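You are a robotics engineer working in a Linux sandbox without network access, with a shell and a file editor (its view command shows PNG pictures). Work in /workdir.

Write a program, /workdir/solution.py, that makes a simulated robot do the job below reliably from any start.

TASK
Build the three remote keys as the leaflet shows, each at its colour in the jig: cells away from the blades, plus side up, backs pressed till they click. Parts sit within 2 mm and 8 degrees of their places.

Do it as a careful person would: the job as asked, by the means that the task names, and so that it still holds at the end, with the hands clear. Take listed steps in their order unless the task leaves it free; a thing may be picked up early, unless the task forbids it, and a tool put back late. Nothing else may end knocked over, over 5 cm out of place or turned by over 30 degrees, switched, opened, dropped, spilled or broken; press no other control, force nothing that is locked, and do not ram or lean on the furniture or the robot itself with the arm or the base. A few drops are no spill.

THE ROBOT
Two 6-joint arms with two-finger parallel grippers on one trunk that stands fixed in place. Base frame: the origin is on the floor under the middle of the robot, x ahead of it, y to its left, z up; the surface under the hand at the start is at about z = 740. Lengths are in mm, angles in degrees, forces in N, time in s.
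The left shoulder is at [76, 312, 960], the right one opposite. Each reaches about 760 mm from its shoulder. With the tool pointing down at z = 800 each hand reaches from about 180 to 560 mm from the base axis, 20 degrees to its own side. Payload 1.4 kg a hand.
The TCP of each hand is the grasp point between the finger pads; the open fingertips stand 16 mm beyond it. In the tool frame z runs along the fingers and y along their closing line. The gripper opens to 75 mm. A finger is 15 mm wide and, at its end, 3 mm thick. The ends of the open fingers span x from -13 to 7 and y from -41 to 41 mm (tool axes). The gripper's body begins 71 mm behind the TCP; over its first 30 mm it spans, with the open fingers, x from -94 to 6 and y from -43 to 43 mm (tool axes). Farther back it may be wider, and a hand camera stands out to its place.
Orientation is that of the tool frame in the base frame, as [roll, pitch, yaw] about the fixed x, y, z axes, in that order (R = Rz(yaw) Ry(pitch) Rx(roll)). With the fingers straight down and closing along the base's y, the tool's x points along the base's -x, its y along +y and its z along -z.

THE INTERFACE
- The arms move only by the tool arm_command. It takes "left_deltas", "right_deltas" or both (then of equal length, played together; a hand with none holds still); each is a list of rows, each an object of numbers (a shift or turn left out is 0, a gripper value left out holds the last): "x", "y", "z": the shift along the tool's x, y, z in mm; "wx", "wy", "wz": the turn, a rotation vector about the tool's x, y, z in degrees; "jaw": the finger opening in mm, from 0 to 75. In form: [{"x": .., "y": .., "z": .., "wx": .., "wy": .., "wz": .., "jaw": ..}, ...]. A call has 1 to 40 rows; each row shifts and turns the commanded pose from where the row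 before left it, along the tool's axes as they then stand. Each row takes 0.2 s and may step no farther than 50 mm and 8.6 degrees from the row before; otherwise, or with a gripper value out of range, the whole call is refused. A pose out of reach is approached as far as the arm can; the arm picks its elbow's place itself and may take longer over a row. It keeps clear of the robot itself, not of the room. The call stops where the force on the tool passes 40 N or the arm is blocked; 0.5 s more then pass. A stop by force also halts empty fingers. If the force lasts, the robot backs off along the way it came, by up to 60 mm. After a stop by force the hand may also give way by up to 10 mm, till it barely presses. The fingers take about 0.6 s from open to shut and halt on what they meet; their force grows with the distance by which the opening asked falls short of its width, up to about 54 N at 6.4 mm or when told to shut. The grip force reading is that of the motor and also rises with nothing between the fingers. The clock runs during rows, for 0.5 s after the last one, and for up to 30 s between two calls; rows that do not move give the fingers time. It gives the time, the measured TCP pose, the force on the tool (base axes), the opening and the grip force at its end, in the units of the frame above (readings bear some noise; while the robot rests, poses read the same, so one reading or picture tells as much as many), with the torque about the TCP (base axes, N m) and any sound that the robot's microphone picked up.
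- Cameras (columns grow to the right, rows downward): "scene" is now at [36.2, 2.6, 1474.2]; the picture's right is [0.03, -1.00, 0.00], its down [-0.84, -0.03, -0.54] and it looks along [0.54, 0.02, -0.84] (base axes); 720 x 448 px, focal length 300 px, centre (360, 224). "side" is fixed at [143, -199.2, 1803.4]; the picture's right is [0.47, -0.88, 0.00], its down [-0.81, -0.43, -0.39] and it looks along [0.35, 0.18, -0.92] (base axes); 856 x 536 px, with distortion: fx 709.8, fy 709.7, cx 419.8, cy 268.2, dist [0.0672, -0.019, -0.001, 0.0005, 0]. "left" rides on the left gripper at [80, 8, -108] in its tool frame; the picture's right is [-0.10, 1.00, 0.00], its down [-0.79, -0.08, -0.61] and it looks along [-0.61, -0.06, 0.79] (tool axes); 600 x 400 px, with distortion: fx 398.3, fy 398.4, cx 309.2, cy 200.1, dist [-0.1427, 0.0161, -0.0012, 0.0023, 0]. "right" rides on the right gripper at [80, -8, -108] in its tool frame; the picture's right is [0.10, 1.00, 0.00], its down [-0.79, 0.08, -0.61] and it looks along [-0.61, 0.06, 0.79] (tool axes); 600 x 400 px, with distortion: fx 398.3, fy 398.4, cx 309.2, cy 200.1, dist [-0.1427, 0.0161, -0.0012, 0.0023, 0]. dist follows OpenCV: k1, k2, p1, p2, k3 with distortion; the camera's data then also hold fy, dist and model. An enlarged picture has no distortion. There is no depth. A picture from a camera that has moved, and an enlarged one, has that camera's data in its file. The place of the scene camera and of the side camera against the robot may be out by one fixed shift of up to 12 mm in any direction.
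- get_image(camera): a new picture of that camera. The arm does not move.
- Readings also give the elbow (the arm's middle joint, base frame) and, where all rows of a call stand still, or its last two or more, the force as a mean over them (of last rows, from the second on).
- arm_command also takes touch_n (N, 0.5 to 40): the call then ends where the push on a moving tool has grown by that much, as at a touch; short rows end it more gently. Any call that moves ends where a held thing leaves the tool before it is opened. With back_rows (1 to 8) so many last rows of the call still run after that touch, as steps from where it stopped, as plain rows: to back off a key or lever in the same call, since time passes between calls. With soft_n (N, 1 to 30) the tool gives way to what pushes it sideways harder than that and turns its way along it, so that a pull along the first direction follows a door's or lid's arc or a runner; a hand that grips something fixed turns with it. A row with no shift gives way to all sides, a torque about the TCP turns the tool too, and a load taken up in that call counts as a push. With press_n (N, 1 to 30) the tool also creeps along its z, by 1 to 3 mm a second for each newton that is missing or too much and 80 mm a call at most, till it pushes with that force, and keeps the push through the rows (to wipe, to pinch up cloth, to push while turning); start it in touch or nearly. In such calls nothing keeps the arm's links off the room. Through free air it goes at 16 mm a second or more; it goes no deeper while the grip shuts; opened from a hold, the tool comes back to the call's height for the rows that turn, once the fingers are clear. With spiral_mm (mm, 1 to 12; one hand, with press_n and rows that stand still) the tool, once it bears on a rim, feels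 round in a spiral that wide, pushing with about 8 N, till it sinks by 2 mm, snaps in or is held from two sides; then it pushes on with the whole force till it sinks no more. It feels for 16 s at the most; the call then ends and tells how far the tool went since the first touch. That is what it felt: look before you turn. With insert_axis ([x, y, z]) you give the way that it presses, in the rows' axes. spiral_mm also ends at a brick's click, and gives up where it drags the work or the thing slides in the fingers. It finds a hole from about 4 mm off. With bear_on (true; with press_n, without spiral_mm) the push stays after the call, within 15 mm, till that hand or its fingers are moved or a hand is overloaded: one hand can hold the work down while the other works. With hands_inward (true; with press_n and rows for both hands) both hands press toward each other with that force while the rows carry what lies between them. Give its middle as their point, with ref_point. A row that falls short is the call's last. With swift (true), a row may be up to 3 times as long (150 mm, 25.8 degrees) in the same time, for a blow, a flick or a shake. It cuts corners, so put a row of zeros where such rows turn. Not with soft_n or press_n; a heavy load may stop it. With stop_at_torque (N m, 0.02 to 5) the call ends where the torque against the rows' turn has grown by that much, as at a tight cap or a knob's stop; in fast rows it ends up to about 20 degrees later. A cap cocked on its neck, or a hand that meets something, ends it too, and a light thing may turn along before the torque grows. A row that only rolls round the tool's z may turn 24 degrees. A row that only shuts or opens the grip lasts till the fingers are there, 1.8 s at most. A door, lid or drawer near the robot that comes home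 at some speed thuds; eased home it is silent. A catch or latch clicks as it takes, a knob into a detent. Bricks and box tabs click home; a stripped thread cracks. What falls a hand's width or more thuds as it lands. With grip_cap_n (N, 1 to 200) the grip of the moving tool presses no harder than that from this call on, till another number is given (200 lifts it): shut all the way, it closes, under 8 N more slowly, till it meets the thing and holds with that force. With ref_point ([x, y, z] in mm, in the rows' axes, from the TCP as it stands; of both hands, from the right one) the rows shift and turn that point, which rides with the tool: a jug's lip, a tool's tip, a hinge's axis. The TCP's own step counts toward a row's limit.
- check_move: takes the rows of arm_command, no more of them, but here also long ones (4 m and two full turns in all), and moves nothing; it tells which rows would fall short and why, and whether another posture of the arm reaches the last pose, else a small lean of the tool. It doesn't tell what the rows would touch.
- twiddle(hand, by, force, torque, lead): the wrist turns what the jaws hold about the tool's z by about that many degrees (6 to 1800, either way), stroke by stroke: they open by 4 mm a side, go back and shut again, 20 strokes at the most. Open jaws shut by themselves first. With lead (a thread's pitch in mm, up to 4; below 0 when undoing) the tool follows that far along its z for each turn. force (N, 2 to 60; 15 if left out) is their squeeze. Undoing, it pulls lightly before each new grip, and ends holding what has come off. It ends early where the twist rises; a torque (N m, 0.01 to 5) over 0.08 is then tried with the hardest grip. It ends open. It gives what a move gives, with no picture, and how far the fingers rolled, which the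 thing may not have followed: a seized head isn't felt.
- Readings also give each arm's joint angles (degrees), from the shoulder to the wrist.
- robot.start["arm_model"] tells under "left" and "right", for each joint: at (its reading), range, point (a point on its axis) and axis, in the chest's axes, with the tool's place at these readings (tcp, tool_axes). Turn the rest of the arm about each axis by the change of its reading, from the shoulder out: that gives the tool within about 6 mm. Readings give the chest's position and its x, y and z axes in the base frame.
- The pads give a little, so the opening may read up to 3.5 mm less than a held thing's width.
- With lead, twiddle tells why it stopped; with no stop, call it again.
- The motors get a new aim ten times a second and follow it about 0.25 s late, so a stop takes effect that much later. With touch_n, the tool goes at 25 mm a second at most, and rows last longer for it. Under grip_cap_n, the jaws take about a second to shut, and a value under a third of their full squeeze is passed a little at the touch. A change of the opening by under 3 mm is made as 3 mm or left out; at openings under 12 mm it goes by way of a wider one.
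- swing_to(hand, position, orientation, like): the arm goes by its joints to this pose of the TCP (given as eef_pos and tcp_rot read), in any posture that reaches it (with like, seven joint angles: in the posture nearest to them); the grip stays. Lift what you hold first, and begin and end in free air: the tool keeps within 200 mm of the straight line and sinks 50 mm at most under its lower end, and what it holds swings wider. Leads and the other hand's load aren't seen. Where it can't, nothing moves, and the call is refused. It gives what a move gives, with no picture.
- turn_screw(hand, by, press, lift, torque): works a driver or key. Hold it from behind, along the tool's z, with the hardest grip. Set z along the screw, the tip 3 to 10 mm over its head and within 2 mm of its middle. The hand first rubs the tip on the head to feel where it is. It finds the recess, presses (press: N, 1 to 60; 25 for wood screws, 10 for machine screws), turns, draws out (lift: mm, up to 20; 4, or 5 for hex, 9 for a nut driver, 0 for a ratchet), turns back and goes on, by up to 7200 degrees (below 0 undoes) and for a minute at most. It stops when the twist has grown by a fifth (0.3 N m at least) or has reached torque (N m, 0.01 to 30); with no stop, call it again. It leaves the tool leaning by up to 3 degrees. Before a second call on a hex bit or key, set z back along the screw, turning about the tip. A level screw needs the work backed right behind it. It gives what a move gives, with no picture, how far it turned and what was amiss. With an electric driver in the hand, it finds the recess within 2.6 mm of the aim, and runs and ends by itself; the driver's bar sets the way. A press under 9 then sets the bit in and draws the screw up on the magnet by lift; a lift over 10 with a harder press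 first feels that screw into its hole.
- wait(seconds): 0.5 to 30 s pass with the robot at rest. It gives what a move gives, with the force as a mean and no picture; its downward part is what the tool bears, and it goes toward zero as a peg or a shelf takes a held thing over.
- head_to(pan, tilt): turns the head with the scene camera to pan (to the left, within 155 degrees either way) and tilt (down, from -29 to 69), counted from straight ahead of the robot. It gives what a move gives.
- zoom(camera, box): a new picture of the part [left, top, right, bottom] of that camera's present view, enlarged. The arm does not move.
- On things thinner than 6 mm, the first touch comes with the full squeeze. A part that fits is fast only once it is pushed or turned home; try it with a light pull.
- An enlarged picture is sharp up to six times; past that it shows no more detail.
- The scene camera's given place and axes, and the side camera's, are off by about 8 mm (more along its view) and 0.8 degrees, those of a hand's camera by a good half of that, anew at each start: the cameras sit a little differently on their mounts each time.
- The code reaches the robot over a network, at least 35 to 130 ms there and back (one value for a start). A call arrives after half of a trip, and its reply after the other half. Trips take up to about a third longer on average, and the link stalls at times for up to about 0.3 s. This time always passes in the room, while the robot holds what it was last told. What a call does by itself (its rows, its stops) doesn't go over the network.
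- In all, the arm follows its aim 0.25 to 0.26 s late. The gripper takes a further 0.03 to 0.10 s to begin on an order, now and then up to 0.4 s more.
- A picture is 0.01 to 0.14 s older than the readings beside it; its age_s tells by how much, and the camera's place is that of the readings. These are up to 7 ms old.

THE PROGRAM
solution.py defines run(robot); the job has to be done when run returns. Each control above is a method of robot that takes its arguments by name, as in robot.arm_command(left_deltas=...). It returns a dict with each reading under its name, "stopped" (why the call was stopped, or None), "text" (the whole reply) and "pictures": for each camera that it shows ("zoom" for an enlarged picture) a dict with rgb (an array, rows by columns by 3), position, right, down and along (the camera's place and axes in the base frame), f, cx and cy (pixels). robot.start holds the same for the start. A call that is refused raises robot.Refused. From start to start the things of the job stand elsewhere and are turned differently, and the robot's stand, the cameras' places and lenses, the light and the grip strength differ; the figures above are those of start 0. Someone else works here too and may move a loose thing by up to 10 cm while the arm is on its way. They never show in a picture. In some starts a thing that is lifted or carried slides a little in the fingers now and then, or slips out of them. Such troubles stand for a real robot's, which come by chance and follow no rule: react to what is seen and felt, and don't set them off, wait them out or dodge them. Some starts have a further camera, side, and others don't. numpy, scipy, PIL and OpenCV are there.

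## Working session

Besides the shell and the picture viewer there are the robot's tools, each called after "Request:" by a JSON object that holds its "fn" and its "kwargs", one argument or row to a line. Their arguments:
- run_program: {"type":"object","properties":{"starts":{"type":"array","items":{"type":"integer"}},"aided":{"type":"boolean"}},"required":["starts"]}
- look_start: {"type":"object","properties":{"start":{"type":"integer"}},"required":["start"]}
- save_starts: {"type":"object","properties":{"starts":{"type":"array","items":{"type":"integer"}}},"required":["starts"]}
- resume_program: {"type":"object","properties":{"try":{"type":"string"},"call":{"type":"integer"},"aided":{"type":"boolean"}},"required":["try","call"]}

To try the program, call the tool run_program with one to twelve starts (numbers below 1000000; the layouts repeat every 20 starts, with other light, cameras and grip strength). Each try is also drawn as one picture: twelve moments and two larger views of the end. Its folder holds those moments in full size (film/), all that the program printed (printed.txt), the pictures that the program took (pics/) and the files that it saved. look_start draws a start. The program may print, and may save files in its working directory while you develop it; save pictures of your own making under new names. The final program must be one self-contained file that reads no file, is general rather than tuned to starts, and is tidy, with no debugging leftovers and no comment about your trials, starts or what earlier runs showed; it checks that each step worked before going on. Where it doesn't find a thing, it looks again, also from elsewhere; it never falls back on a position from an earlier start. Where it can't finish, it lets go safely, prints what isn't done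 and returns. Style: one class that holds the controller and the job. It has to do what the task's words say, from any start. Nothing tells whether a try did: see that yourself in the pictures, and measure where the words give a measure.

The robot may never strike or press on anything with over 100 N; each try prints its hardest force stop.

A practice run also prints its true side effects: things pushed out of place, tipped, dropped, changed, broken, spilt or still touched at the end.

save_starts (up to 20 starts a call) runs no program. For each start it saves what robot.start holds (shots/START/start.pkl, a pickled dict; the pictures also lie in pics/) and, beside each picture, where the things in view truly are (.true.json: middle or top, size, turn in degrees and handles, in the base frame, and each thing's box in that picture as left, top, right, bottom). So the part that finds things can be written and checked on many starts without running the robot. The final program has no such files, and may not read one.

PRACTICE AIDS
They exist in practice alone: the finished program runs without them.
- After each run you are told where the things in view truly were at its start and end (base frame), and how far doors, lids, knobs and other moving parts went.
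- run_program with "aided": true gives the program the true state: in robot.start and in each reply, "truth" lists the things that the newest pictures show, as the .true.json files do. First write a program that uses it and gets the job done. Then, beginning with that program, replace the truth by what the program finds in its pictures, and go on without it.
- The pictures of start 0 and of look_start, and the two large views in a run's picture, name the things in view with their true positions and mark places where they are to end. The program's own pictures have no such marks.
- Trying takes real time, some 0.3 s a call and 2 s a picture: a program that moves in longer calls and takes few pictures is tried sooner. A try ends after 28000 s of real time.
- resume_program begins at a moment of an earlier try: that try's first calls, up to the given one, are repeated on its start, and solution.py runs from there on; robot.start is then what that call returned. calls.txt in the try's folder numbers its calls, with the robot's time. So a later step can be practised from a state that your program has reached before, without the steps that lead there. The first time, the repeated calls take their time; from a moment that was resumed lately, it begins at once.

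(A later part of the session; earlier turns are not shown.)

```bash
cd /workdir; cat src/c_vision.py
```

```text
# ---------------------------------------------------------------- fitting shapes to pictures

def camera_pose(picture):
    u, _, v = np.linalg.svd(np.array([picture["right"], picture["down"], picture["along"]]).T)
    pose = frame(*picture["position"])
    pose[:3, :3] = u @ v
    return pose


def make_view(picture, camera, gains):
    image = cv2.GaussianBlur(np.asarray(picture["rgb"], np.float32), (0, 0), 0.7) * np.float32(gains)
    return SimpleNamespace(image=image, camera=camera, gradients={}, dist=picture.get("dist"),
                           focal=np.float32([picture["f"], picture.get("fy", picture["f"])]),
                           centre=np.float32([picture["cx"], picture["cy"]]) - 0.5,
                           size=np.array(image.shape[1::-1]))


def project(view, points):
    """Pixels of points that are given in the camera's frame."""
    flat = np.clip(points[..., :2] / np.maximum(points[..., 2:], 1), -1.3, 1.3)
    if view.dist is not None:
        k1, k2, p1, p2, k3 = view.dist
        x, y = flat[..., 0], flat[..., 1]
        r = x * x + y * y
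        radial = 1 + r * (k1 + r * (k2 + r * k3))
        flat = np.stack([x * radial + 2 * p1 * x * y + p2 * (r + 2 * x * x),
                         y * radial + 2 * p2 * x * y + p1 * (r + 2 * y * y)], -1)
    return flat * view.focal + view.centre


def project_edges(view, pose, edges):
    """Pixels and outward normals of the samples, at a pose (or poses) in the camera's frame."""
    pixels = project(view, apply(pose, edges[:, :3]))
    along = project(view, apply(pose, edges[:, :3] + edges[:, 3:6])) - pixels
    along /= np.sqrt(along[..., :1] ** 2 + along[..., 1:] ** 2) + 1e-6
    return pixels, np.stack([-along[..., 1], along[..., 0]], -1)


def sample(view, pixels):
    pixels = pixels.astype(np.float32)
    return cv2.remap(view.image, pixels[..., 0], pixels[..., 1], cv2.INTER_LINEAR, borderMode=cv2.BORDER_REPLICATE)


def facing(edges, eye):
    """Which samples their rule lets be seen from the eye (or eyes), given in the shape's frame."""
    ray = eye[..., None, :] - edges[:, :3]
    cosine = (ray[..., 0] * edges[:, 4] - ray[..., 1] * edges[:, 3]) / norm(ray, axis=-1)
    return (edges[:, 9] == ALWAYS) | (edges[:, 9] * cosine > 0)


def openness(view, pose):
    """Cosine of the angle between a pose's z and the line to the camera."""
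    ray = view.camera[:3, 3] - pose[..., :3, 3]
    return (ray * pose[..., :3, 2]).sum(-1) / norm(ray, axis=-1)


def hides(thing, eye, points, margin):
    """Which points the thing, grown by the margin, hides from the eye."""
    back = inv(thing.pose)
    a = (thing.shape.solids @ (back @ np.r_[eye, 1]) - margin)[..., None].astype(np.float32)
    b = (thing.shape.solids @ np.c_[apply(back, points), np.ones(len(points))].T - margin).astype(np.float32)
    t = a / np.where(a == b, np.float32(1e-6), a - b)
    enter, leave = np.where(a >= b, t, 0).max(1), np.where(a < b, t, 1).min(1)
    return (np.maximum(enter, 0) < np.minimum(leave, 1)).any(0)


def seen_edges(view, thing, others):
    """The samples of a thing that should show in the view."""
    eye, edges = view.camera[:3, 3], thing.shape.edges
    pixels = project(view, apply(inv(view.camera) @ thing.pose, edges[:, :3]))
    edges = edges[facing(edges, (inv(thing.pose) @ view.camera)[:3, 3])
                  & np.all((pixels > 3) & (pixels < view.size - 4), 1)]
    for other in others:
        if len(edges) and other is not thing:
            edges = edges[~hides(other, eye, apply(thing.pose, edges[:, :3]), 0.1)]
    return edges[~hides(thing, eye, apply(thing.pose, edges[:, :3]), -0.7)]


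def colours_at(view, pose, points, others):
    """The colours of those points of a thing that are in sight."""
    points = apply(pose, np.array(points, float))
    for other in others:
        points = points[~hides(other, view.camera[:3, 3], points, 0.1)] if len(points) else points
    pixels = project(view, apply(inv(view.camera), points))
    pixels = pixels[np.all((pixels > 0) & (pixels < view.size - 1), 1)]
    return sample(view, pixels[None])[0] if len(pixels) else np.zeros((0, 3))


def has_colour(view, part, others):
    """Whether most of the part's face shows its colour. White is any grey; a steep cell mirrors any colour."""
    red, green, blue = colours_at(view, part.pose, part.shape.face, others).T + 4
    hits = {"red": red > 1.4 * green, "blue": (blue > 1.35 * red) & (blue > 1.15 * green),
            "green": (green > 1.12 * red) & (green > 1.05 * blue),
            "white": np.max([red, green, blue], 0) < 1.25 * np.min([red, green, blue], 0)}[part.tint]
    return hits.sum() >= 0.55 * len(hits) or (part.kind == "cell" and slope(part.pose) > 25)


def edge_gaps(view, pixels, normals, edges, reach):
    """Way in pixels from each sample to the picture's best edge along its normal, and that edge's step."""
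    ways = np.arange(-reach - 1, reach + 1.01, 0.5)
    line = pixels[:, None] + ways[:, None] * normals[:, None]
    along = (normals[:, ::-1] * [1, -1])[:, None]
    colours = np.mean([sample(view, line + k * along) for k in (-1.5, 0, 1.5)], 0)
    changes, ways = colours[:, :-2] - colours[:, 2:], ways[1:-1]
    steps = np.where(edges[:, 10:] > 0, norm(changes, axis=2) - 1, (changes * edges[:, None, 6:9]).sum(2))
    before, peak, after = steps[:, :-2], steps[:, 1:-1], steps[:, 2:]
    merit = np.where((peak >= before) & (peak >= after), np.sqrt(np.maximum(peak - 2, 0)), 0)
    merit *= np.exp(-0.7 * (ways[1:-1] / reach) ** 2)
    best = np.arange(len(pixels)), merit.argmax(1)
    bend = np.minimum(before[best] - 2 * peak[best] + after[best], -1e-6)
    gaps = ways[1:-1][best[1]] + 0.25 * np.clip((before[best] - after[best]) / bend, -1, 1)
    return gaps, np.where(merit[best] > 0, peak[best], 0)


def agreement(view, thing, others, tolerance=0.8):
    """Share of the thing's samples that lie on an edge of the picture, and how many are in sight."""
    edges = seen_edges(view, thing, others)
    if len(edges) < 10:
        return 0.0, len(edges)
    gaps, steps = edge_gaps(view, *project_edges(view, inv(view.camera) @ thing.pose, edges), edges, 2)
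    return float(np.mean(np.minimum(steps / 4, 1) / (1 + (gaps / tolerance) ** 4))), len(edges)


def refine(view, things, spreads, others, anchor=None, camera_spread=None, reaches=(6, 4, 3, 2, 2)):
    """Moves the things, and the camera about the anchor pose, onto the picture's edges.

    A spread is a square root of the covariance that is allowed. Returns the information that the
    picture gave about the anchor.
    """
    anchor = view.camera if anchor is None else anchor
    mount = inv(anchor) @ view.camera
    roots = [np.zeros((6, 6)) if camera_spread is None else camera_spread] + [np.diag(s) for s in spreads]
    starts, state = [thing.pose for thing in things], np.zeros((len(roots), 6))

    def rates(slopes, points, pose):
        local = slopes @ pose[:3, :3]
        return np.c_[local, np.radians(np.cross(apply(inv(pose), points), local))]

    for turn, reach in enumerate(reaches):
        if turn in (0, 2):
            seen = [seen_edges(view, thing, others) for thing in things]
        rows, gaps, trust = [np.zeros((0, state.size))], [[]], [[]]
        for i, (thing, edges) in enumerate(zip(things, seen), 1):
            if len(edges):
                pose = inv(view.camera) @ thing.pose
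                points, (pixels, normals) = apply(pose, edges[:, :3]), project_edges(view, pose, edges)
                slopes = np.stack([((project(view, points + 0.1 * e) - pixels) * normals).sum(1) / 0.1
                                   for e in np.eye(3)], 1)
                block = np.zeros((len(edges), state.size))
                block[:, :6] = -rates(slopes, points, inv(mount)) @ roots[0]
                block[:, 6 * i:6 * i + 6] = rates(slopes, points, pose) @ roots[i]
                gap, step = edge_gaps(view, pixels, normals, edges, reach)
                rows.append(block)
                gaps.append(gap)
                trust.append(np.minimum(step / 10, 1))
        rows, gaps, trust = np.concatenate(rows), np.concatenate(gaps), np.concatenate(trust)
        change = np.zeros(state.size)
        for scale in (0.6 * reach, 0.35 * reach, 0.2 * reach):
            weighted = rows.T * (trust / (1 + ((gaps - rows @ change) / scale) ** 2))
            normal = weighted @ rows + np.eye(state.size)
            change = np.linalg.solve(normal, weighted @ gaps - state.ravel())
        state += change.reshape(-1, 6)
        view.camera = anchor @ twist(roots[0] @ state[0]) @ mount
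        for thing, start, root, value in zip(things, starts, roots[1:], state[1:]):
            thing.pose = start @ twist(root @ value)
    unit = np.linalg.pinv(roots[0])
    return unit.T @ (inv(inv(normal)[:6, :6]) - np.eye(6)) @ unit


def gradient_map(view, level):
    """Colour gradients of the picture, made smaller by the given factor."""
    if level not in view.gradients:
        image = cv2.resize(view.image, None, fx=1 / level, fy=1 / level, interpolation=cv2.INTER_AREA)
        image = cv2.GaussianBlur(image, (0, 0), 1.0)
        pair = np.stack([cv2.Sobel(image, -1, 1, 0), cv2.Sobel(image, -1, 0, 1)], 2) / 8
        view.gradients[level] = np.pad(pair, ((1, 1), (1, 1), (0, 0), (0, 0)))
    return view.gradients[level]


def best_guesses(view, edges, poses, level, count, samples=60):
    """Indices of the few different poses (in the camera's frame) at which the edges match best."""
    edges = edges[np.unique(np.linspace(0, len(edges) - 1, samples).astype(int))].astype(np.float32)
    gradients, scores = gradient_map(view, level), []
    for batch in np.array_split(poses.astype(np.float32), len(poses) // 1000 + 1):
        pixels, normals = project_edges(view, batch, edges)
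        cells = np.clip((pixels + 0.5) / level + 1, 0, np.array(gradients.shape[1::-1]) - 1).astype(int)
        rise = np.einsum("nmdc,mc->nmd", gradients[cells[..., 1], cells[..., 0]], edges[:, 6:9])
        match = -(rise * normals).sum(2) / np.sqrt((rise ** 2).sum(2) + 4)
        match = np.where(edges[:, 10] > 0, abs(match), np.maximum(match, -0.5)) ** 3
        shown = facing(edges, inv(batch)[:, :3, 3])
        scores.append((match * shown).sum(1) / np.maximum(shown.sum(1), 1))
    order = np.argsort(-np.concatenate(scores))[:40 * count]
    pixels, chosen = project(view, apply(poses[order], edges[:, :3])), []
    for i in range(len(order)):
        if len(chosen) < count and all(abs(pixels[i] - pixels[k]).max() > 2 * level for k in chosen):
            chosen.append(i)
    return order[chosen]


def match(view, thing, others, poses, spread, level, count=5, merit=None):
    """Puts the thing at the best fit that begins at one of the poses, and returns its agreement."""
    results = []
    for i in best_guesses(view, thing.shape.edges, inv(view.camera) @ poses, level, count):
        thing.pose = poses[i]
        refine(view, [thing], [spread], others, reaches=(3 * level, 2 * level, level + 2, 3, 2, 2))
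        share = agreement(view, thing, others)[0]
        results.append((share + (merit(thing) if merit else 0), share, thing.pose))
    _, share, thing.pose = max(results, key=lambda result: result[0])
    return share


def blobs(view, tint, size, count, region):
    """Places in a region of the work top where a patch of about that size stands out most by the tint."""
    x, y = np.meshgrid(np.arange(240, 840, 2.0), np.arange(-720, 620, 2.0))
    points = np.stack([x, y, 0 * x + POST_TOP], -1)
    pixels = project(view, apply(inv(view.camera), points))
    inside = (np.all((pixels > 0) & (pixels < view.size - 1), -1) & region(points)).astype(np.float32)
    values = sample(view, pixels) @ np.float32(TINT[tint] / norm(TINT[tint]))

    def mean(width):
        return cv2.GaussianBlur(values * inside, (0, 0), width) / (cv2.GaussianBlur(inside, (0, 0), width) + 1e-6)

    contrast = (mean(size / 6) - mean(size / 2.5)) * inside
    peaks = (contrast == cv2.dilate(contrast, np.ones((9, 9)))) & (contrast > 2)
    return points[peaks][np.argsort(-contrast[peaks])[:count]]
```

```bash
cd /workdir; cat src/d_see.py src/e_arm.py
```

```text
# ---------------------------------------------------------------- the controller and the job

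FIXED = np.zeros(6)
FLAT = np.array([2, 2, 0.05, 0.05, 0.05, 3])
FREE = np.array([4, 4, 4, 10, 10, 8])
LEANING = np.array([0.7, 0.7, 0.3, 2, 2, 0.01])
SEEN = np.array([2, 2, 0.8, 2, 2, 3])
SEATED = np.array([0.8, 0.8, 0, 0, 0, 1.2])
ASKEW = np.array([2.5, 2.5, 1.2, 6, 6, 3])
HELD = np.array([1, 1, 1, 3, 3, 3])
GOOD_MATCH = 0.6
TIP = np.array([0, 0, 16, 1])
BIAS_SIZES = np.r_[0.7, 1, 1, 2, 2, 2,  # zero points of the joints
                   12, 12, 3, 0.3, 0.3, 1,  # the head camera's idea of the room
                   3, 3, 3, 2, 2, 2,  # the wrist
                   1, 1, 1, 0.4, 0.4, 0.4,  # play, which changes as the arm moves
                   1, 1, 1]  # sag of the three pitching joints
JOINT_STIFFNESS = np.array([80, 80, 80, 10, 10, 10])  # N m / rad
JOINT_LAG = np.array([[-0.28, -1.4, -0.3, -0.65, -0.48, -0.38],  # by how much a joint stops short, either way
                      [0.3, 0.75, 0.5, 0.34, 0.5, 0.33]])
JOINT_STEP = np.array([0.06, 0.5, 0.3, 0.25, 0.4, 0.3])  # the least that a joint slips
JOINT_PLAY = np.array([0.11, 0.03, 0.01, 0.03, 0.06, 0.03])  # half of the backlash
JOINT_FLEX = np.array([0.04, 0.05, 0.03, 0.03, 0.05, 0.01])  # share of the motor's lead by which a link yields
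CARRY_HEIGHT = 795.0
PATIENCE = 4  # how often a step may fail
ORDER = ("shell", "board", "cell", "back")
MOUTH = 3.0  # height over its seat at which a part meets the rim
PLAY = {"shell": 1.1, "board": 0.7, "cell": 0.5}
RELEASE_GAPS = {"shell": 12, "board": 1.5, "cell": 3, "back": 12}
GRIPS = {  # where a part is gripped: x, top and depth of the wall, and its width for each turn of the hand
    "shell": (3, SHELL_RIM, 5.0, {0: 38, 180: 38}),
    "board": (HOLDER_X, HOLDER_RIM, 3.1, dict.fromkeys(range(0, 360, 15), 24.8)),
    "cell": (0, CELL_TOP, 3.0, dict.fromkeys(range(0, 360, 10), 20)),
    "back": (0, BACK_TOP - 1, 4.5, {0: 38, 180: 38, 90: 68, 270: 68})}


def above(tool, height=CARRY_HEIGHT):
    """The pose drawn up and back till the fingertips are at that height."""
    way = [0, 0, 0.4] - tool[:3, 2]
    return frame(*way * max(height - (tool @ TIP)[2], 0) / way[2]) @ tool


def top_of(part):
    return (part.pose @ [0, 0, part.shape.size[3], 1])[:3]


class Trouble(Exception):
    pass


class KeyBuilder:
    def __init__(self, robot):
        self.robot, self.reading = robot, robot.start
        self.rng = np.random.default_rng(0)
        self.head = self.jig = None
        self.fixtures, self.nests, self.phantoms, self.clicked = [], {}, [], False
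        self.built, self.closed = {colour: {} for colour in COLOURS}, set()
        self.gains = dict.fromkeys(("scene", *MIRROR), 1.0)
        self.parts = [SimpleNamespace(kind=kind, tint=tint, shape=form, pose=None, spread=FREE, last=None)
                      for kind, tint, form in [("shell", c, shell_shape(c)) for c in COLOURS]
                      + [("board", "green", board_shape())] * 3 + [("back", c, back_shape(c)) for c in COLOURS]
                      + [("cell", "white", cell_shape())] * 3]
        self.arms = {hand: self.new_arm(hand) for hand in MIRROR}

    # ------------------------------------------------------------ finding things

    def things(self):
        return self.fixtures + [part for part in self.parts if part.pose is not None]

    def head_view(self):
        """The whole work top, put together from eight enlarged pictures of the head camera."""
        whole = self.robot.get_image(camera="scene")["pictures"]["scene"]
        height, width = whole["rgb"].shape[:2]
        w, h = np.array([width, height]) * whole["f"] / 1800
        rows = []
        for j in (-1, 0):
            rows.append([])
            for i in (-2, -1, 0, 1):
                left, top = whole["cx"] + i * w, whole["cy"] + j * h
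                box = [float(side) for side in (left, top, left + w, top + h)]
                tile = self.robot.zoom(camera="scene", box=box)["pictures"]["zoom"]
                k = 1800 / tile["f"]
                warp = np.array([[k, 0, -i * width - k * tile["cx"]], [0, k, -j * height - k * tile["cy"]]])
                rows[-1].append(cv2.warpAffine(np.float32(tile["rgb"]), warp, (width, height),
                                               borderMode=cv2.BORDER_REPLICATE))
        picture = {"rgb": np.vstack([np.hstack(row) for row in rows]), "f": 1800, "cx": 2 * width, "cy": height}
        return make_view(picture, camera_pose(tile) if self.head is None else self.head, self.gains["scene"])

    def find_fixture(self, view, form, centre, spans):
        """Searches for a fixture round a pose, within one span of x, y and yaw after the other."""
        best, found = 0.5, None
        for x, y, yaw in spans:
            if best < 0.75:
                fixture, span = SimpleNamespace(shape=form, pose=None, spread=FIXED), np.array([x, y, 0, 0, 0, yaw])
                poses = centre @ twist(self.rng.uniform(-span, span, (180 * x, 6)))
                poses = poses[best_guesses(view, form.edges[:100], inv(view.camera) @ poses, 12, 8)]
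                poses = np.resize(poses, (4000, 4, 4)) @ twist(self.rng.normal(size=(4000, 6)) * [5, 5, 0, 0, 0, 2])
                share = match(view, fixture, [], poses, np.array([10, 10, 12, 1, 1, 4]), 5, 4)
                if share > best:
                    best, found = share, fixture
        return found

    def find_fixtures(self, view):
        """Finds the jig and the trays, reads the nests' colours, and trues the head camera up on them."""
        jig = self.find_fixture(view, jig_shape([None] * 3), frame(520, 0, JIG_TOP), [(160, 260, 16)] * 3)
        if jig is None:
            return False
        self.fixtures = [jig] + [self.find_fixture(view, tray_shape(posts), jig.pose @ frame(25, y, TRAY_TOP - JIG_TOP),
                                                   [(15, 15, 2), (60, 60, 8), (160, 120, 16)])
                                 for posts, y in ((LEFT_POSTS, 245), (RIGHT_POSTS, -245))]
        if None in self.fixtures:
            return False
        corners = np.array([[x, y, 0] for x in (-80, 80) for y in (-80, 80)])
        ground = np.vstack([apply(f.pose, corners + [0, 0, TABLE - z])
                            for f, z in zip(self.fixtures, (JIG_TOP, TRAY_TOP, TRAY_TOP))])
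        centre = ground.mean(0)
        rise = np.degrees(np.linalg.lstsq((ground - centre)[:, :2], (ground - centre)[:, 2], rcond=None)[0])
        level = frame(*centre[:2], TABLE, roll=-rise[1], pitch=rise[0]) @ frame(*-centre)
        view.camera = level @ view.camera
        for fixture, z in zip(self.fixtures, (JIG_TOP, TRAY_TOP, TRAY_TOP)):
            fixture.pose = frame(*(level @ fixture.pose)[:2, 3], z, yaw=heading(fixture.pose))
        self.jig = jig
        self.balance("scene", view, [])
        rows = (NEST_PITCH, 0, -NEST_PITCH)
        dots = apply(inv(view.camera) @ self.jig.pose, np.array([[DOT_X, y, 0] for y in rows]))
        blueness = sample(view, project(view, dots)[None])[0] @ [-1, 0, 1]
        colours = [COLOURS[rank] for rank in np.argsort(np.argsort(blueness))]
        self.jig.shape = jig_shape(colours)
        refine(view, self.fixtures, [FLAT * [1, 1, 0, 0, 0, 1]] * 3, self.fixtures,
               camera_spread=np.diag([5, 5, 5, 0.5, 0.5, 0.1]))
        self.head = view.camera
        self.nests = {colour: self.jig.pose @ frame(y=y) for colour, y in zip(colours, rows)}
        return True

    def balance(self, camera, view, others):
        """Sets a camera's gains so that the jig looks a middle grey."""
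        spots = [(x, y, 0) for x in range(-40, 70, 15) for y in range(-100, 101, 20)]
        grey = np.median(colours_at(view, self.jig.pose, spots, others), 0)
        gains = np.clip(130, 0.8 * grey.mean(), 1.4 * grey.mean()) / grey
        view.image, view.gradients = view.image * gains, {}
        self.gains[camera] = self.gains[camera] * gains

    def ground(self, x, y):
        """Height of the table, or of the fixture on it, at a place."""
        for z in (POST_TOP, JIG_TOP, TRAY_TOP):
            if any(depth_inside(fixture, np.array([[x, y, z - 1]]))[0] > 0 for fixture in self.fixtures):
                return z
        return TABLE

    def lay_flat(self, view, part, others, share):
        """Takes the part as lying flat on the table or a fixture if the picture agrees with that."""
        free, eye = part.pose, view.camera[:3, 3]
        top = (free @ [0, 0, part.shape.size[3], 1])[:3]
        for level in (POST_TOP, JIG_TOP, TRAY_TOP, TABLE):
            z = level - (6 if (part.kind, level) == ("back", POST_TOP) else 0)
            x, y, _ = eye + (top - eye) * (z + part.shape.size[3] - eye[2]) / (top[2] - eye[2])
            spot = np.array([[x, y, level + 2.5]])
            if self.ground(x, y) == level and all(depth_inside(other, spot)[0] < 0 for other in others):
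                part.pose = frame(x, y, z, yaw=heading(free))
                refine(view, [part], [FLAT], others, reaches=(3, 2, 2))
                flat_share = agreement(view, part, others)[0]
                if flat_share > share - 0.08:
                    part.spread = FLAT
                    return flat_share
        part.pose, part.spread = free, FREE
        return share

    def guesses(self, view, part, centre, shift, n):
        """Poses in which the part might lie, with its top near the centre."""
        lean = self.rng.uniform(0, 1, n) ** 2 * (65 if part.kind == "cell" else 25)
        way = self.rng.uniform(0, 2 * np.pi, n)
        tops = centre + self.rng.normal(size=(n, 3)) * [shift, shift, 0]
        turns = np.outer(self.rng.uniform(-180, 180, n), np.eye(6)[5])
        poses = twist(np.c_[tops, lean * np.cos(way), lean * np.sin(way), 0 * way]) @ twist(turns)
        return poses[openness(view, poses) > 0.25] @ frame(z=-part.shape.size[3])

    def lean_on_post(self, view, cell, others, post):
        """Fits a cell that has slid off the post and leans against it."""
        poses = np.array([post @ frame(yaw=yaw) @ frame(5.85 + 9 / np.tan(np.radians(lean)), pitch=lean) @ frame(-10)
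                          for yaw in range(0, 360, 6) for lean in range(27, 66, 3)])
        cell.spread = LEANING
        return match(view, cell, others, poses[openness(view, poses) > 0.15], LEANING, 2, 4)

    def find(self, view, part, others, reach=np.inf):
        """Searches the view for the part, first where it was last, and puts it at the best match if that is good."""
        small = part.kind == "cell"
        others = [other for other in others if other is not part]
        rivals = [other for other in self.parts if other is not part and other.pose is not None
                  and (part.kind != "board" or other.kind == "board")]
        eye, trial = view.camera[:3, 3], SimpleNamespace(**vars(part))

        def covered(point, things):
            return any(hides(thing, eye, [2 * point - eye], 1)[0] for thing in things)

        def on_jig(points):
            return np.all(abs(apply(inv(self.jig.pose), points) - [7, 0, 0]) < [68, 115, 50], -1)

        spots = [] if part.last is None else [(part.last, None)]
        if small:
            posts = [self.fixtures[1].pose @ frame(CELL_POST_X, y) for y in POST_ROWS]
            spots += [(post[:3, 3], post) for post in posts]
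        count = 36 if small else 12 if part.tint == "white" else 6
        for region, share in ((lambda points: ~on_jig(points), 1), (on_jig, 0.5)):
            found = blobs(view, part.tint, 20 if small else 50, int(count * share), region)
            spots += [(spot, None) for spot in found if on_jig(spot[None])[0] or not covered(spot, rivals)]
        spots += [((nest @ [HOLDER_X * small, 0, SHELL_RIM, 1])[:3], None) for nest in self.nests.values()]
        best = 0
        for centre, post in spots:
            if best > 0.85 + 0.05 * small or (part.last is not None and norm(centre - part.last) > reach):
                continue
            if post is None:
                level = int(np.clip(view.focal[0] / norm(centre - eye) * (1 if small else 2), 2, 5))
                poses = self.guesses(view, part, centre, 2.5 if small else 4, 1500 if small else 5000)
                share = match(view, trial, others, poses, FREE, level, 3, lambda thing: -slope(thing.pose) / 500)
                if part.kind in ("shell", "board") and share > 0.3:
                    share = match(view, trial, others, trial.pose @ [frame(), frame(yaw=180)], FREE, 2)
                share = self.lay_flat(view, trial, others, share) if share > 0.5 else 0
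                share -= (0.15 + slope(trial.pose) / 200) * (small and trial.spread is FREE)
            else:
                share = self.lean_on_post(view, trial, others, post) * 0.9
            top = top_of(trial)
            if (share > max(best, GOOD_MATCH - 0.15 * (post is not None)) and TABLE - 10 < top[2] < TABLE + 45
                    and not covered(top, [rival for rival in rivals
                                          if rival.kind == part.kind or top_of(rival)[2] > top[2] - 3 + 6 * small])
                    and sum(kind == part.kind and norm(top - spot) < 5 for kind, spot in self.phantoms) < 2
                    and agreement(view, trial, others)[1] > 0.25 * len(part.shape.edges)
                    and has_colour(view, trial, others)):
                best, part.pose, part.spread = share, trial.pose, trial.spread
        return best

    def track(self, view, part, close=False):
        """Fits the part where it was last seen, or searches round there. Tells whether it was found.

        Close to the fingers their shadow spoils the picture, and the earlier pose counts for more.
        """
        others = [other for other in view.others if other is not part]
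        for shaded in (True, False)[not close:]:
            trial = SimpleNamespace(**vars(part))
            if shaded and part.kind == "cell":
                trial.shape = cell_shape(dim=True)
            refine(view, [trial], [trial.spread / (12 if shaded else 1)], others)
            share = agreement(view, trial, others)[0]
            stayed = norm(offset(part.pose, trial.pose)) < 1.5
            if share > (0.4 if stayed else 0.65) and (shaded or has_colour(view, trial, others)):
                if trial.spread is FREE:
                    self.lay_flat(view, trial, others, share)
                part.pose, part.spread = trial.pose, trial.spread
                break
        else:
            self.lose(part)
            self.find(view, part, others, 30)
        part.spread = FLAT if part.spread is FLAT else SEEN
        return part.pose is not None

    def lose(self, part):
        """Forgets where a part is; a key that had it must be built anew from there."""
        part.last, part.pose = top_of(part), None
        for key in self.built.values():
            if key.get(part.kind) is part:
                for kind in ORDER[ORDER.index(part.kind):]:
                    key.pop(kind, None)

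    def follow(self, view, key):
        """Keeps up with the parts of a key, which shift within their play."""
        shift = np.eye(4)
        for part in key.values():
            others = [other for other in view.others if other is not part]
            old, part.pose = part.pose, shift @ part.pose
            best = max(agreement(view, part, others)[0], 0.55)
            for start in (part.pose, old):
                trial = SimpleNamespace(shape=part.shape, pose=start)
                refine(view, [trial], [SEATED], others)
                share, count = agreement(view, trial, others)
                if count > 30 and share > best:
                    best, part.pose = share, trial.pose
            shift = part.pose @ inv(old)

    def survey(self):
        """Checks on all parts with the head camera, both arms being out of its way."""
        for arm in self.arms.values():
            self.park(arm)
        view = self.head_view()
        if self.jig is None and not self.find_fixtures(view):
            raise Trouble("the jig and the trays are not in sight")
        for part in sorted(self.parts, key=lambda part: -ORDER.index(part.kind)):
            if part.pose is not None:
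                trial, others = SimpleNamespace(**vars(part)), [thing for thing in self.things() if thing is not part]
                refine(view, [trial], [FLAT], others)
                share, count = agreement(view, trial, others)
                if count > 0.25 * len(part.shape.edges) and (share < 0.4 or not has_colour(view, trial, others)):
                    self.lose(part)
        for part in self.parts:
            if part.pose is None:
                self.find(view, part, self.things())

    # ------------------------------------------------------------ where a hand truly is

    def new_arm(self, hand):
        """An arm's state. Its bias tells how the true pose differs from the one that is read."""
        motors = self.motors(hand)
        return SimpleNamespace(hand=hand, aim=motors, motors=motors, slack=np.zeros(6), lag=JOINT_LAG.copy(),
                               jaw=self.reading[hand + "_opening"], mount=None, part=None, hold=None, width=0,
                               bias=np.zeros(len(BIAS_SIZES)), doubt=np.diag(BIAS_SIZES ** 2), looked_at=None)

    def motors(self, hand):
        """The angles that the motors read, made finer by the reading of the TCP."""
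        q = np.delete(self.reading[hand + "_joint angles"], 2).astype(float)
        pose = forward(hand, q)
        rates = pose[:3, :3] @ jacobian(hand, q)[:3]
        miss = self.reading[hand + "_eef_pos"] - pose[:3, 3]
        return q + rates.T @ np.linalg.solve(rates @ rates.T + 4 * np.eye(3), miss)

    def note(self, reply):
        """Takes in the readings of a move."""
        self.reading = reply
        self.clicked |= "snap" in str(reply.get("heard"))
        for arm in self.arms.values():
            motors = self.motors(arm.hand)
            arm.slack, arm.motors = np.clip(arm.slack + motors - arm.motors, -JOINT_PLAY, JOINT_PLAY), motors

    def joints(self, arm):
        """The angles of the links, which trail their motors."""
        return arm.motors - arm.slack - JOINT_FLEX * (arm.aim - arm.motors)

    def tool(self, arm, q=None, bias=None):
        """The true pose of the fingers at joint angles q (by default those of now)."""
        q = self.joints(arm) if q is None else q
        zero, stand, wrist, play, sag = np.split(arm.bias if bias is None else bias, [6, 12, 18, 24])
        droop = np.r_[0, sag * np.sin(np.radians(np.cumsum(q[1:4]))), 0, 0]
        return (frame(500, 0, TABLE) @ twist(stand) @ frame(-500, 0, -TABLE)
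                @ forward(arm.hand, q + zero + droop) @ twist(wrist + play))

    def gripper(self, arm, pose):
        return SimpleNamespace(shape=gripper_shape(max(self.reading[arm.hand + "_opening"], 0)), pose=pose)

    def find_fingers(self, arm, picture):
        """Measures where the hand's camera sits against the fingers."""
        read = frame(*self.reading[arm.hand + "_eef_pos"], *self.reading[arm.hand + "_tcp_rot"])
        view = make_view(picture, inv(read) @ camera_pose(picture), self.gains[arm.hand])
        fingers = self.gripper(arm, None)
        draws = twist(self.rng.normal(size=(12000, 6)) * [8, 7, 8, 0, 0, 0])
        if match(view, fingers, [], draws, np.array([8, 8, 8, 0.2, 0.2, 0.2]), 2) > 0.7:
            arm.mount = inv(fingers.pose) @ view.camera

    def locate_hand(self, arm, picture):
        """Fits the hand's camera to the things that it shows, and learns the arm's bias from that."""
        q = self.joints(arm)
        if arm.looked_at is not None:
            keep = np.ones(len(BIAS_SIZES))
            keep[18:24] = 0.9 * np.exp(-norm(q - arm.looked_at) / 40)
            arm.bias = arm.bias * keep
            arm.doubt = arm.doubt * np.outer(keep, keep) + np.diag(BIAS_SIZES ** 2 * (1 - keep ** 2))
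        arm.looked_at = q
        tool = self.tool(arm, q)
        rates = np.array([offset(tool, self.tool(arm, q, arm.bias + 0.01 * e)) / 0.01
                          for e in np.eye(len(BIAS_SIZES))]).T
        doubt = rates @ arm.doubt @ rates.T
        spread = np.linalg.cholesky(doubt)
        view = make_view(picture, tool @ arm.mount, self.gains[arm.hand])
        around = [thing for thing in self.things() if thing is not arm.part]

        def blockers():
            now = view.camera @ inv(arm.mount)
            held = [SimpleNamespace(shape=arm.part.shape, pose=now @ arm.hold)] if arm.part else []
            return [self.gripper(arm, now)] + held

        def attempt(start):
            view.camera = start @ arm.mount
            copies = [SimpleNamespace(**vars(thing)) for thing in around]
            marks = [copy for copy, edges in zip(copies, seen) if len(edges) > 8]
            others = copies + blockers()
            information = refine(view, marks, [mark.spread / 4 for mark in marks], others, start, spread,
                                 (8, 5, 3, 2, 2))
            shares, counts = np.array([agreement(view, mark, others) for mark in marks]).T
            return shares @ counts, counts.sum(), information, view.camera

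        seen = [seen_edges(view, thing, around + blockers()) if thing.spread is not FREE else [] for thing in around]
        view.located = False
        if max(map(len, seen)) < 20:
            return view
        tries = [attempt(tool)]
        if tries[0][0] < 0.7 * tries[0][1]:
            edges = np.vstack([np.c_[apply(thing.pose, e[:, :3]), e[:, 3:6] @ thing.pose[:3, :3].T, e[:, 6:9],
                                     0 * e[:, 9], e[:, 10]] for thing, e in zip(around, seen) if len(e)])
            draws = np.zeros((1, 6))
            for scale, level in ((1.3, 8), (0.3, 4)):
                draws = np.resize(draws, (6000, 6)) + scale * self.rng.normal(size=(6000, 6)) @ spread.T
                draws = draws[best_guesses(view, edges, inv(tool @ twist(draws) @ arm.mount), level, 4, 150)]
            tries += [attempt(tool @ twist(draw)) for draw in draws]
        hits, count, information, camera = max(tries, key=lambda result: result[0])
        view.located, view.share = hits > max(0.4 * count, 20), (hits / max(count, 1), count, len(tries))
        if view.located:
            gain = arm.doubt @ rates.T
            for _ in range(3):
                arm.bias = arm.bias + gain @ np.linalg.solve(doubt, offset(self.tool(arm, q), camera @ inv(arm.mount)))
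            arm.doubt = arm.doubt - gain @ information @ inv(np.eye(6) + doubt @ information) @ gain.T
        view.camera = self.tool(arm, q) @ arm.mount
        return view

    def look(self, arm, part=None, colour=None):
        """Takes a picture with the hand's camera: finds the hand, its hold, a loose part and a key in it."""
        reply = self.robot.get_image(camera=arm.hand)
        self.clicked |= "snap" in str(reply.get("heard"))
        picture = reply["pictures"][arm.hand]
        if arm.part:
            self.check_hold(arm, picture)
        view = self.locate_hand(arm, picture)
        tool = self.tool(arm)
        if arm.part:
            arm.part.pose = tool @ arm.hold
        view.others = self.things() + [self.gripper(arm, tool)]
        if colour and view.located:
            self.follow(view, self.built[colour])
        if part and not self.track(view, part, (tool @ TIP)[2] < top_of(part)[2] + 8):
            self.phantoms.append((part.kind, part.last))
            raise Trouble(f"a {part.kind} is not where it was")
        return view

    def holds(self, arm):
        return -2.6 < self.reading[arm.hand + "_opening"] - arm.width < 1.5

    def check_hold(self, arm, picture):
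        """Measures how the part sits in the fingers."""
        if not self.holds(arm):
            raise Trouble(f"a {arm.part.kind} has left the fingers")
        view, fingers = make_view(picture, arm.mount, self.gains[arm.hand]), [self.gripper(arm, np.eye(4))]
        small = arm.part.kind == "cell"
        held = SimpleNamespace(shape=cell_shape(dim=True) if small else arm.part.shape, pose=arm.hold)
        refine(view, [held], [HELD / 6], fingers, reaches=(3, 2, 2))
        share, arm.hold = agreement(view, held, fingers)[0], held.pose
        if share < 0.85:
            poses = arm.hold @ twist(self.rng.normal(size=(3000, 6)) * HELD * (2 if share < 0.5 else 0.7))
            if match(view, held, fingers, poses, HELD / (2 if small else 1), 2, 3) > max(share + (0.2 if small else 0.06), 0.45):
                arm.hold = held.pose
        held.pose = arm.hold
        view.share = agreement(view, held, fingers)[0]
        self.held_view = view, held, fingers

    def calibrate(self, arm):
        """Shows the fingers to the hand's camera against the jig, and finds the hand for the first time."""
        m = MIRROR[arm.hand]
        for shift in (0, -20, 20, -40):
            x, y, _, _ = self.jig.pose @ [shift - 100, -50 * m, 0, 1]
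            self.travel(arm, pointing_down(x, y, JIG_TOP + 100, 15 * m, 15), 70)
            picture = self.robot.get_image(camera=arm.hand)["pictures"][arm.hand]
            self.find_fingers(arm, picture)
            view = None if arm.mount is None else self.locate_hand(arm, picture)
            if view and view.located:
                self.balance(arm.hand, view, [self.gripper(arm, self.tool(arm))])
                return
        raise Trouble(f"the {arm.hand} hand's camera can't be placed")
```

```bash
cd /workdir; cat src/f_move.py src/g_plan.py
```

```text
    # ------------------------------------------------------------ moving

    def solve(self, arm, goal):
        """Joint angles that put the fingers truly at the goal, or None."""
        q = inverse(arm.hand, goal @ frame(z=-25))
        q = inverse(arm.hand, goal) if q is None else q
        for _ in range(3):
            if q is not None:
                q = inverse(arm.hand, goal @ inv(self.tool(arm, q)) @ forward(arm.hand, q))
        return q

    def reach(self, arm, goal):
        q = self.solve(arm, goal)
        if q is None or q[2] < 22:
            raise Trouble("a pose is out of reach")
        return q

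    def send(self, arm, path, jaw=None):
        """Leads the arm's aim through the given joint angles, a row for each."""
        rows = []
        for q in path:
            q = arm.aim if q is None else np.clip(q, JOINT_RANGE[:, 0] + [1, 1, 17, 1, 1, 1], JOINT_RANGE[:, 1] - 1)
            step = offset(forward(arm.hand, arm.aim), forward(arm.hand, q))
            count = int(max(norm(step[:3]) / 45, norm(step[3:]) / 8)) + 1
            stages = [twist(step * i / count) for i in range(count + 1)]
            rows += [dict(zip(("x", "y", "z", "wx", "wy", "wz"), offset(a, b).round(6).tolist()))
                     for a, b in zip(stages, stages[1:])]
            arm.aim = q
        if jaw is not None:
            rows[0]["jaw"] = arm.jaw = float(np.clip(jaw, 0, 75))
        for first in range(0, len(rows), 40):
            self.note(self.robot.arm_command(**{arm.hand + "_deltas": rows[first:first + 40]}))
            if arm.part:
                arm.part.pose = self.tool(arm, arm.motors - arm.slack) @ arm.hold
            reason = self.reading["stopped"]
            if reason:
                self.back_off(arm)
                raise Trouble(reason)

    def back_off(self, arm):
        """After a stop the arms' aims are unknown: lifts the hand into free air and sets them anew."""
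        for _ in range(3):
            pose = forward(arm.hand, arm.motors)
            step = offset(pose, above(pose, (pose @ TIP)[2] + 40))[:3] / 5
            self.note(self.robot.arm_command(**{arm.hand + "_deltas": [dict(zip("xyz", step.tolist()))] * 5}))
            if all([self.reset_aim(each) for each in self.arms.values()]):
                return

    def reset_aim(self, arm):
        arm.aim = arm.motors
        pose = forward(arm.hand, arm.aim)
        angles = Rotation.from_matrix(pose[:3, :3]).as_euler("xyz", degrees=True)
        try:
            self.note(self.robot.swing_to(hand=arm.hand, position=pose[:3, 3].tolist(), orientation=angles.tolist()))
        except self.robot.Refused:
            return False
        return not self.reading["stopped"]

    def lead(self, arm, way):
        """How far beyond its goal each joint is aimed, to get there against its friction."""
        return arm.lag.mean(0) + np.clip(way / JOINT_STEP, -1, 1) * (arm.lag[1] - arm.lag[0]) / 2

    def glide(self, arm, goals, pace=20, jaw=None):
        """Moves through the poses without dipping between them, at so many mm a row."""
        path, start = [], self.joints(arm)
        for goal in goals:
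            end = self.reach(arm, goal)
            first, last = forward(arm.hand, start), forward(arm.hand, end)
            count = int(max(norm((last - first)[:3, 3]) / pace, abs(end - start).max() / 5)) + 1
            lead = self.lead(arm, end - start)
            for share in np.arange(1, count + 1) / count:
                q = start + share * (end - start)
                pose = forward(arm.hand, q)
                level = inverse(arm.hand, frame(z=first[2, 3] + share * (last - first)[2, 3] - pose[2, 3]) @ pose)
                path.append((q if level is None else level) + lead)
            start = end
        self.send(arm, path, jaw)

    def rise(self, arm):
        """Lifts the hand to the height at which it clears everything on the table."""
        tool = self.tool(arm)
        if (tool @ TIP)[2] < CARRY_HEIGHT - 8:
            stages = [frame(z=9) @ tool, above(frame(z=9) @ tool)]
            self.glide(arm, [stage for stage in stages if self.solve(arm, stage) is not None]
                       or [above(tool @ frame(z=-30))], 6)

    def travel(self, arm, goal, jaw=None):
        for other in self.arms.values():
            if other is not arm:
                self.park(other)
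        self.rise(arm)
        self.glide(arm, [goal], 20 if arm.part else 35, jaw)

    def park(self, arm):
        m = MIRROR[arm.hand]
        goal = pointing_down(250, -420 * m, 960, -30 * m)
        if norm(offset(self.tool(arm), goal)) > 40:
            self.rise(arm)
            self.glide(arm, [goal], 40)

    def set_jaw(self, arm, opening):
        self.send(arm, [None] * 3, opening)

    def servo(self, arm, goal, tolerance, point=TIP, calls=20):
        """Works the joints against their friction till a point of the tool is as it would be at the goal.

        The tolerance is given along and about the room's axes. Returns the number of moves made.
        """
        def error(pose):
            turn = Rotation.from_matrix(goal[:3, :3] @ pose[:3, :3].T).as_rotvec(degrees=True)
            return np.r_[((goal - pose) @ point)[:3], turn] / tolerance

        moved = np.ones(6, bool)
        for call in range(calls):
            q, aim = self.joints(arm), arm.aim
            miss = error(self.tool(arm, q))
            if abs(miss).max() < 1:
                return call
            if abs(self.reach(arm, goal) - q).max() > 3 or norm(miss[:3] * tolerance[:3]) > 12:
                self.glide(arm, [goal], 6)
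                continue
            rates = np.array([(miss - error(self.tool(arm, q + 0.01 * e))) / 0.01 for e in np.eye(6)]).T
            free = np.ones(6)
            for j in (1, 2, 4, 5, 3, 0):
                used = rates * free
                way = np.linalg.solve(used.T @ used + 0.01 * np.eye(6), used.T @ miss)
                free[j] = abs(way[j]) > JOINT_STEP[j] * self.rng.uniform(0.3, 0.7)
            sign = np.sign(way) * free
            lead = np.where(sign > 0, arm.lag[1], arm.lag[0]) + np.clip(way, -3, 3)
            lead = np.where(~moved & (sign * (aim - q - lead) > -0.1), aim - q + sign * 0.15, lead)
            middle, half = arm.lag.mean(0), np.maximum(arm.lag[1] - arm.lag[0], 0) / 2
            lead = np.where(free, lead, np.clip(aim - q, middle - 0.7 * half, middle + 0.7 * half))
            self.send(arm, [q + lead])
            now = self.joints(arm)
            moved = sign * (now - q) > 0.4 * JOINT_STEP
            for j in np.flatnonzero(moved):
                side = int(sign[j] > 0)
                arm.lag[side, j] += 0.3 * np.clip(q[j] + lead[j] - now[j] - arm.lag[side, j], -0.5, 0.5)
            arm.lag = np.clip(arm.lag, JOINT_LAG - 0.6, JOINT_LAG + 0.6)
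        return calls

    def push(self, arm, force, point=TIP, goal=None):
        """Leads the aim so far beyond a pose (by default that of now) that a point of the tool exerts this force."""
        q = self.joints(arm)
        tool = self.tool(arm, q)
        way = np.zeros(6) if goal is None else self.reach(arm, goal) - q
        levers = np.array([((self.tool(arm, q + 0.01 * e) - tool) @ point)[:3] for e in np.eye(6)]) / np.radians(10)
        aim = q + way + self.lead(arm, way) + np.degrees(levers @ force / JOINT_STIFFNESS)
        self.send(arm, np.linspace(arm.aim, aim, 4 + int(abs(aim - arm.aim).max() / 4))[1:])

    # ------------------------------------------------------------ choosing a grasp

    def strain(self, arm, tool):
        """How awkward a pose and the way down to it are for the arm; infinite if out of reach."""
        joints = [self.solve(arm, tool)]
        joints.append(None if joints[0] is None else self.solve(arm, above(frame(z=10) @ tool)))
        if joints[1] is None:
            return np.inf
        elbow = min(q[2] for q in joints)
        room = min(np.minimum(q - JOINT_RANGE[:, 0], JOINT_RANGE[:, 1] - q).min() for q in joints)
        if elbow < 30 or room < 8:
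            return np.inf
        return (180 - slope(tool) + 0.1 * abs(joints[0][5]) + max(65 - elbow, 0) ** 2 / 30 + max(20 - room, 0))

    def crowding(self, tool, opening, skip=None):
        """How near the hand comes to anything at this pose; infinite if it would run into it."""
        points = [(x, sign * (opening / 2 + y), z) for z, rear, thickness in ((16, -5, 2.7), (9, -12, 4), (0, -20, 5.5))
                  for x in np.linspace(rear, 5.8, 4) for y in (0, thickness) for sign in (1, -1)]
        points += [(x, y, z) for x, z in ((97, -95), (110, -115)) for y in (-28, -14, 0, 14, 28)]
        points = apply(frame(z=2.5) @ tool, np.array(points))
        gap = min([points[:, 2].min() - TABLE]
                  + [-depth_inside(thing, points).max() for thing in self.things() if thing is not skip])
        return np.inf if gap < 0.3 else 15 * max(2.3 - gap, 0)

    def grasps(self, part, cramped):
        """Ways to grip the part: the tool's pose against it, the width and the opening before."""
        x, top, depth, widths = GRIPS[part.kind]
        lean = slope(part.pose)
        depth = (depth + 2 * (part.kind == "cell" and lean > 15)) * (0.6 if cramped > 1 else 1)
        room = 4 if cramped else 5 if part.kind == "board" else 9
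        for turn, width in widths.items():
            if abs((part.pose @ frame(yaw=turn))[2, 1]) < (0.2 if part.kind == "cell" else 0.45):
                for tilt in np.arange(-5 * round(lean / 5) - 5, 48 + lean, 5):
                    along, angle = np.clip(tilt / 10, -2.5, 2.5), np.radians(abs(tilt))
                    bite = max((depth - (5.2 - abs(along)) * np.sin(angle)) / max(np.cos(angle), 0.7), 1.5)
                    pose = pointing_down(x, 0, top, turn, tilt) @ frame(-along, 0, bite - TIP[2])
                    yield SimpleNamespace(pose=pose, width=width, opening=min(width + room, 75))

    def plan(self, part, seat, cramped=0):
        """The best arm and grasp for the part, and by what turn it goes on to its seat, if it can."""
        turns = {"cell": range(0, 360, 15), "back": (0, 180)}.get(part.kind, (0,))
        options = []
        for grasp in self.grasps(part, cramped):
            tool = part.pose @ grasp.pose
            for arm in self.arms.values():
                if inverse(arm.hand, tool @ frame(z=-25)) is not None or inverse(arm.hand, tool) is not None:
                    cost = self.strain(arm, tool) + 15 * (grasp.width > 60) + 20 * abs(tool[2, 1])
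                    options.append((cost, arm, grasp))
        best = np.inf, None, None, None
        for cost, arm, grasp in sorted(options, key=lambda option: option[0]):
            if cost < best[0]:
                cost += self.crowding(part.pose @ grasp.pose, grasp.opening, part)
            if cost < best[0]:
                ways = [(90, None)]
                if seat is not None and (part.kind != "cell" or part.spread is FLAT):
                    ways += [(1.5 * self.strain(arm, seat @ frame(yaw=turn) @ grasp.pose), turn) for turn in turns]
                extra, turn = min(ways, key=lambda way: way[0])
                if cost + extra < best[0]:
                    best = cost + extra, arm, grasp, turn
        return self.plan(part, seat, cramped + 1) if best[1] is None and cramped < 2 else best
```

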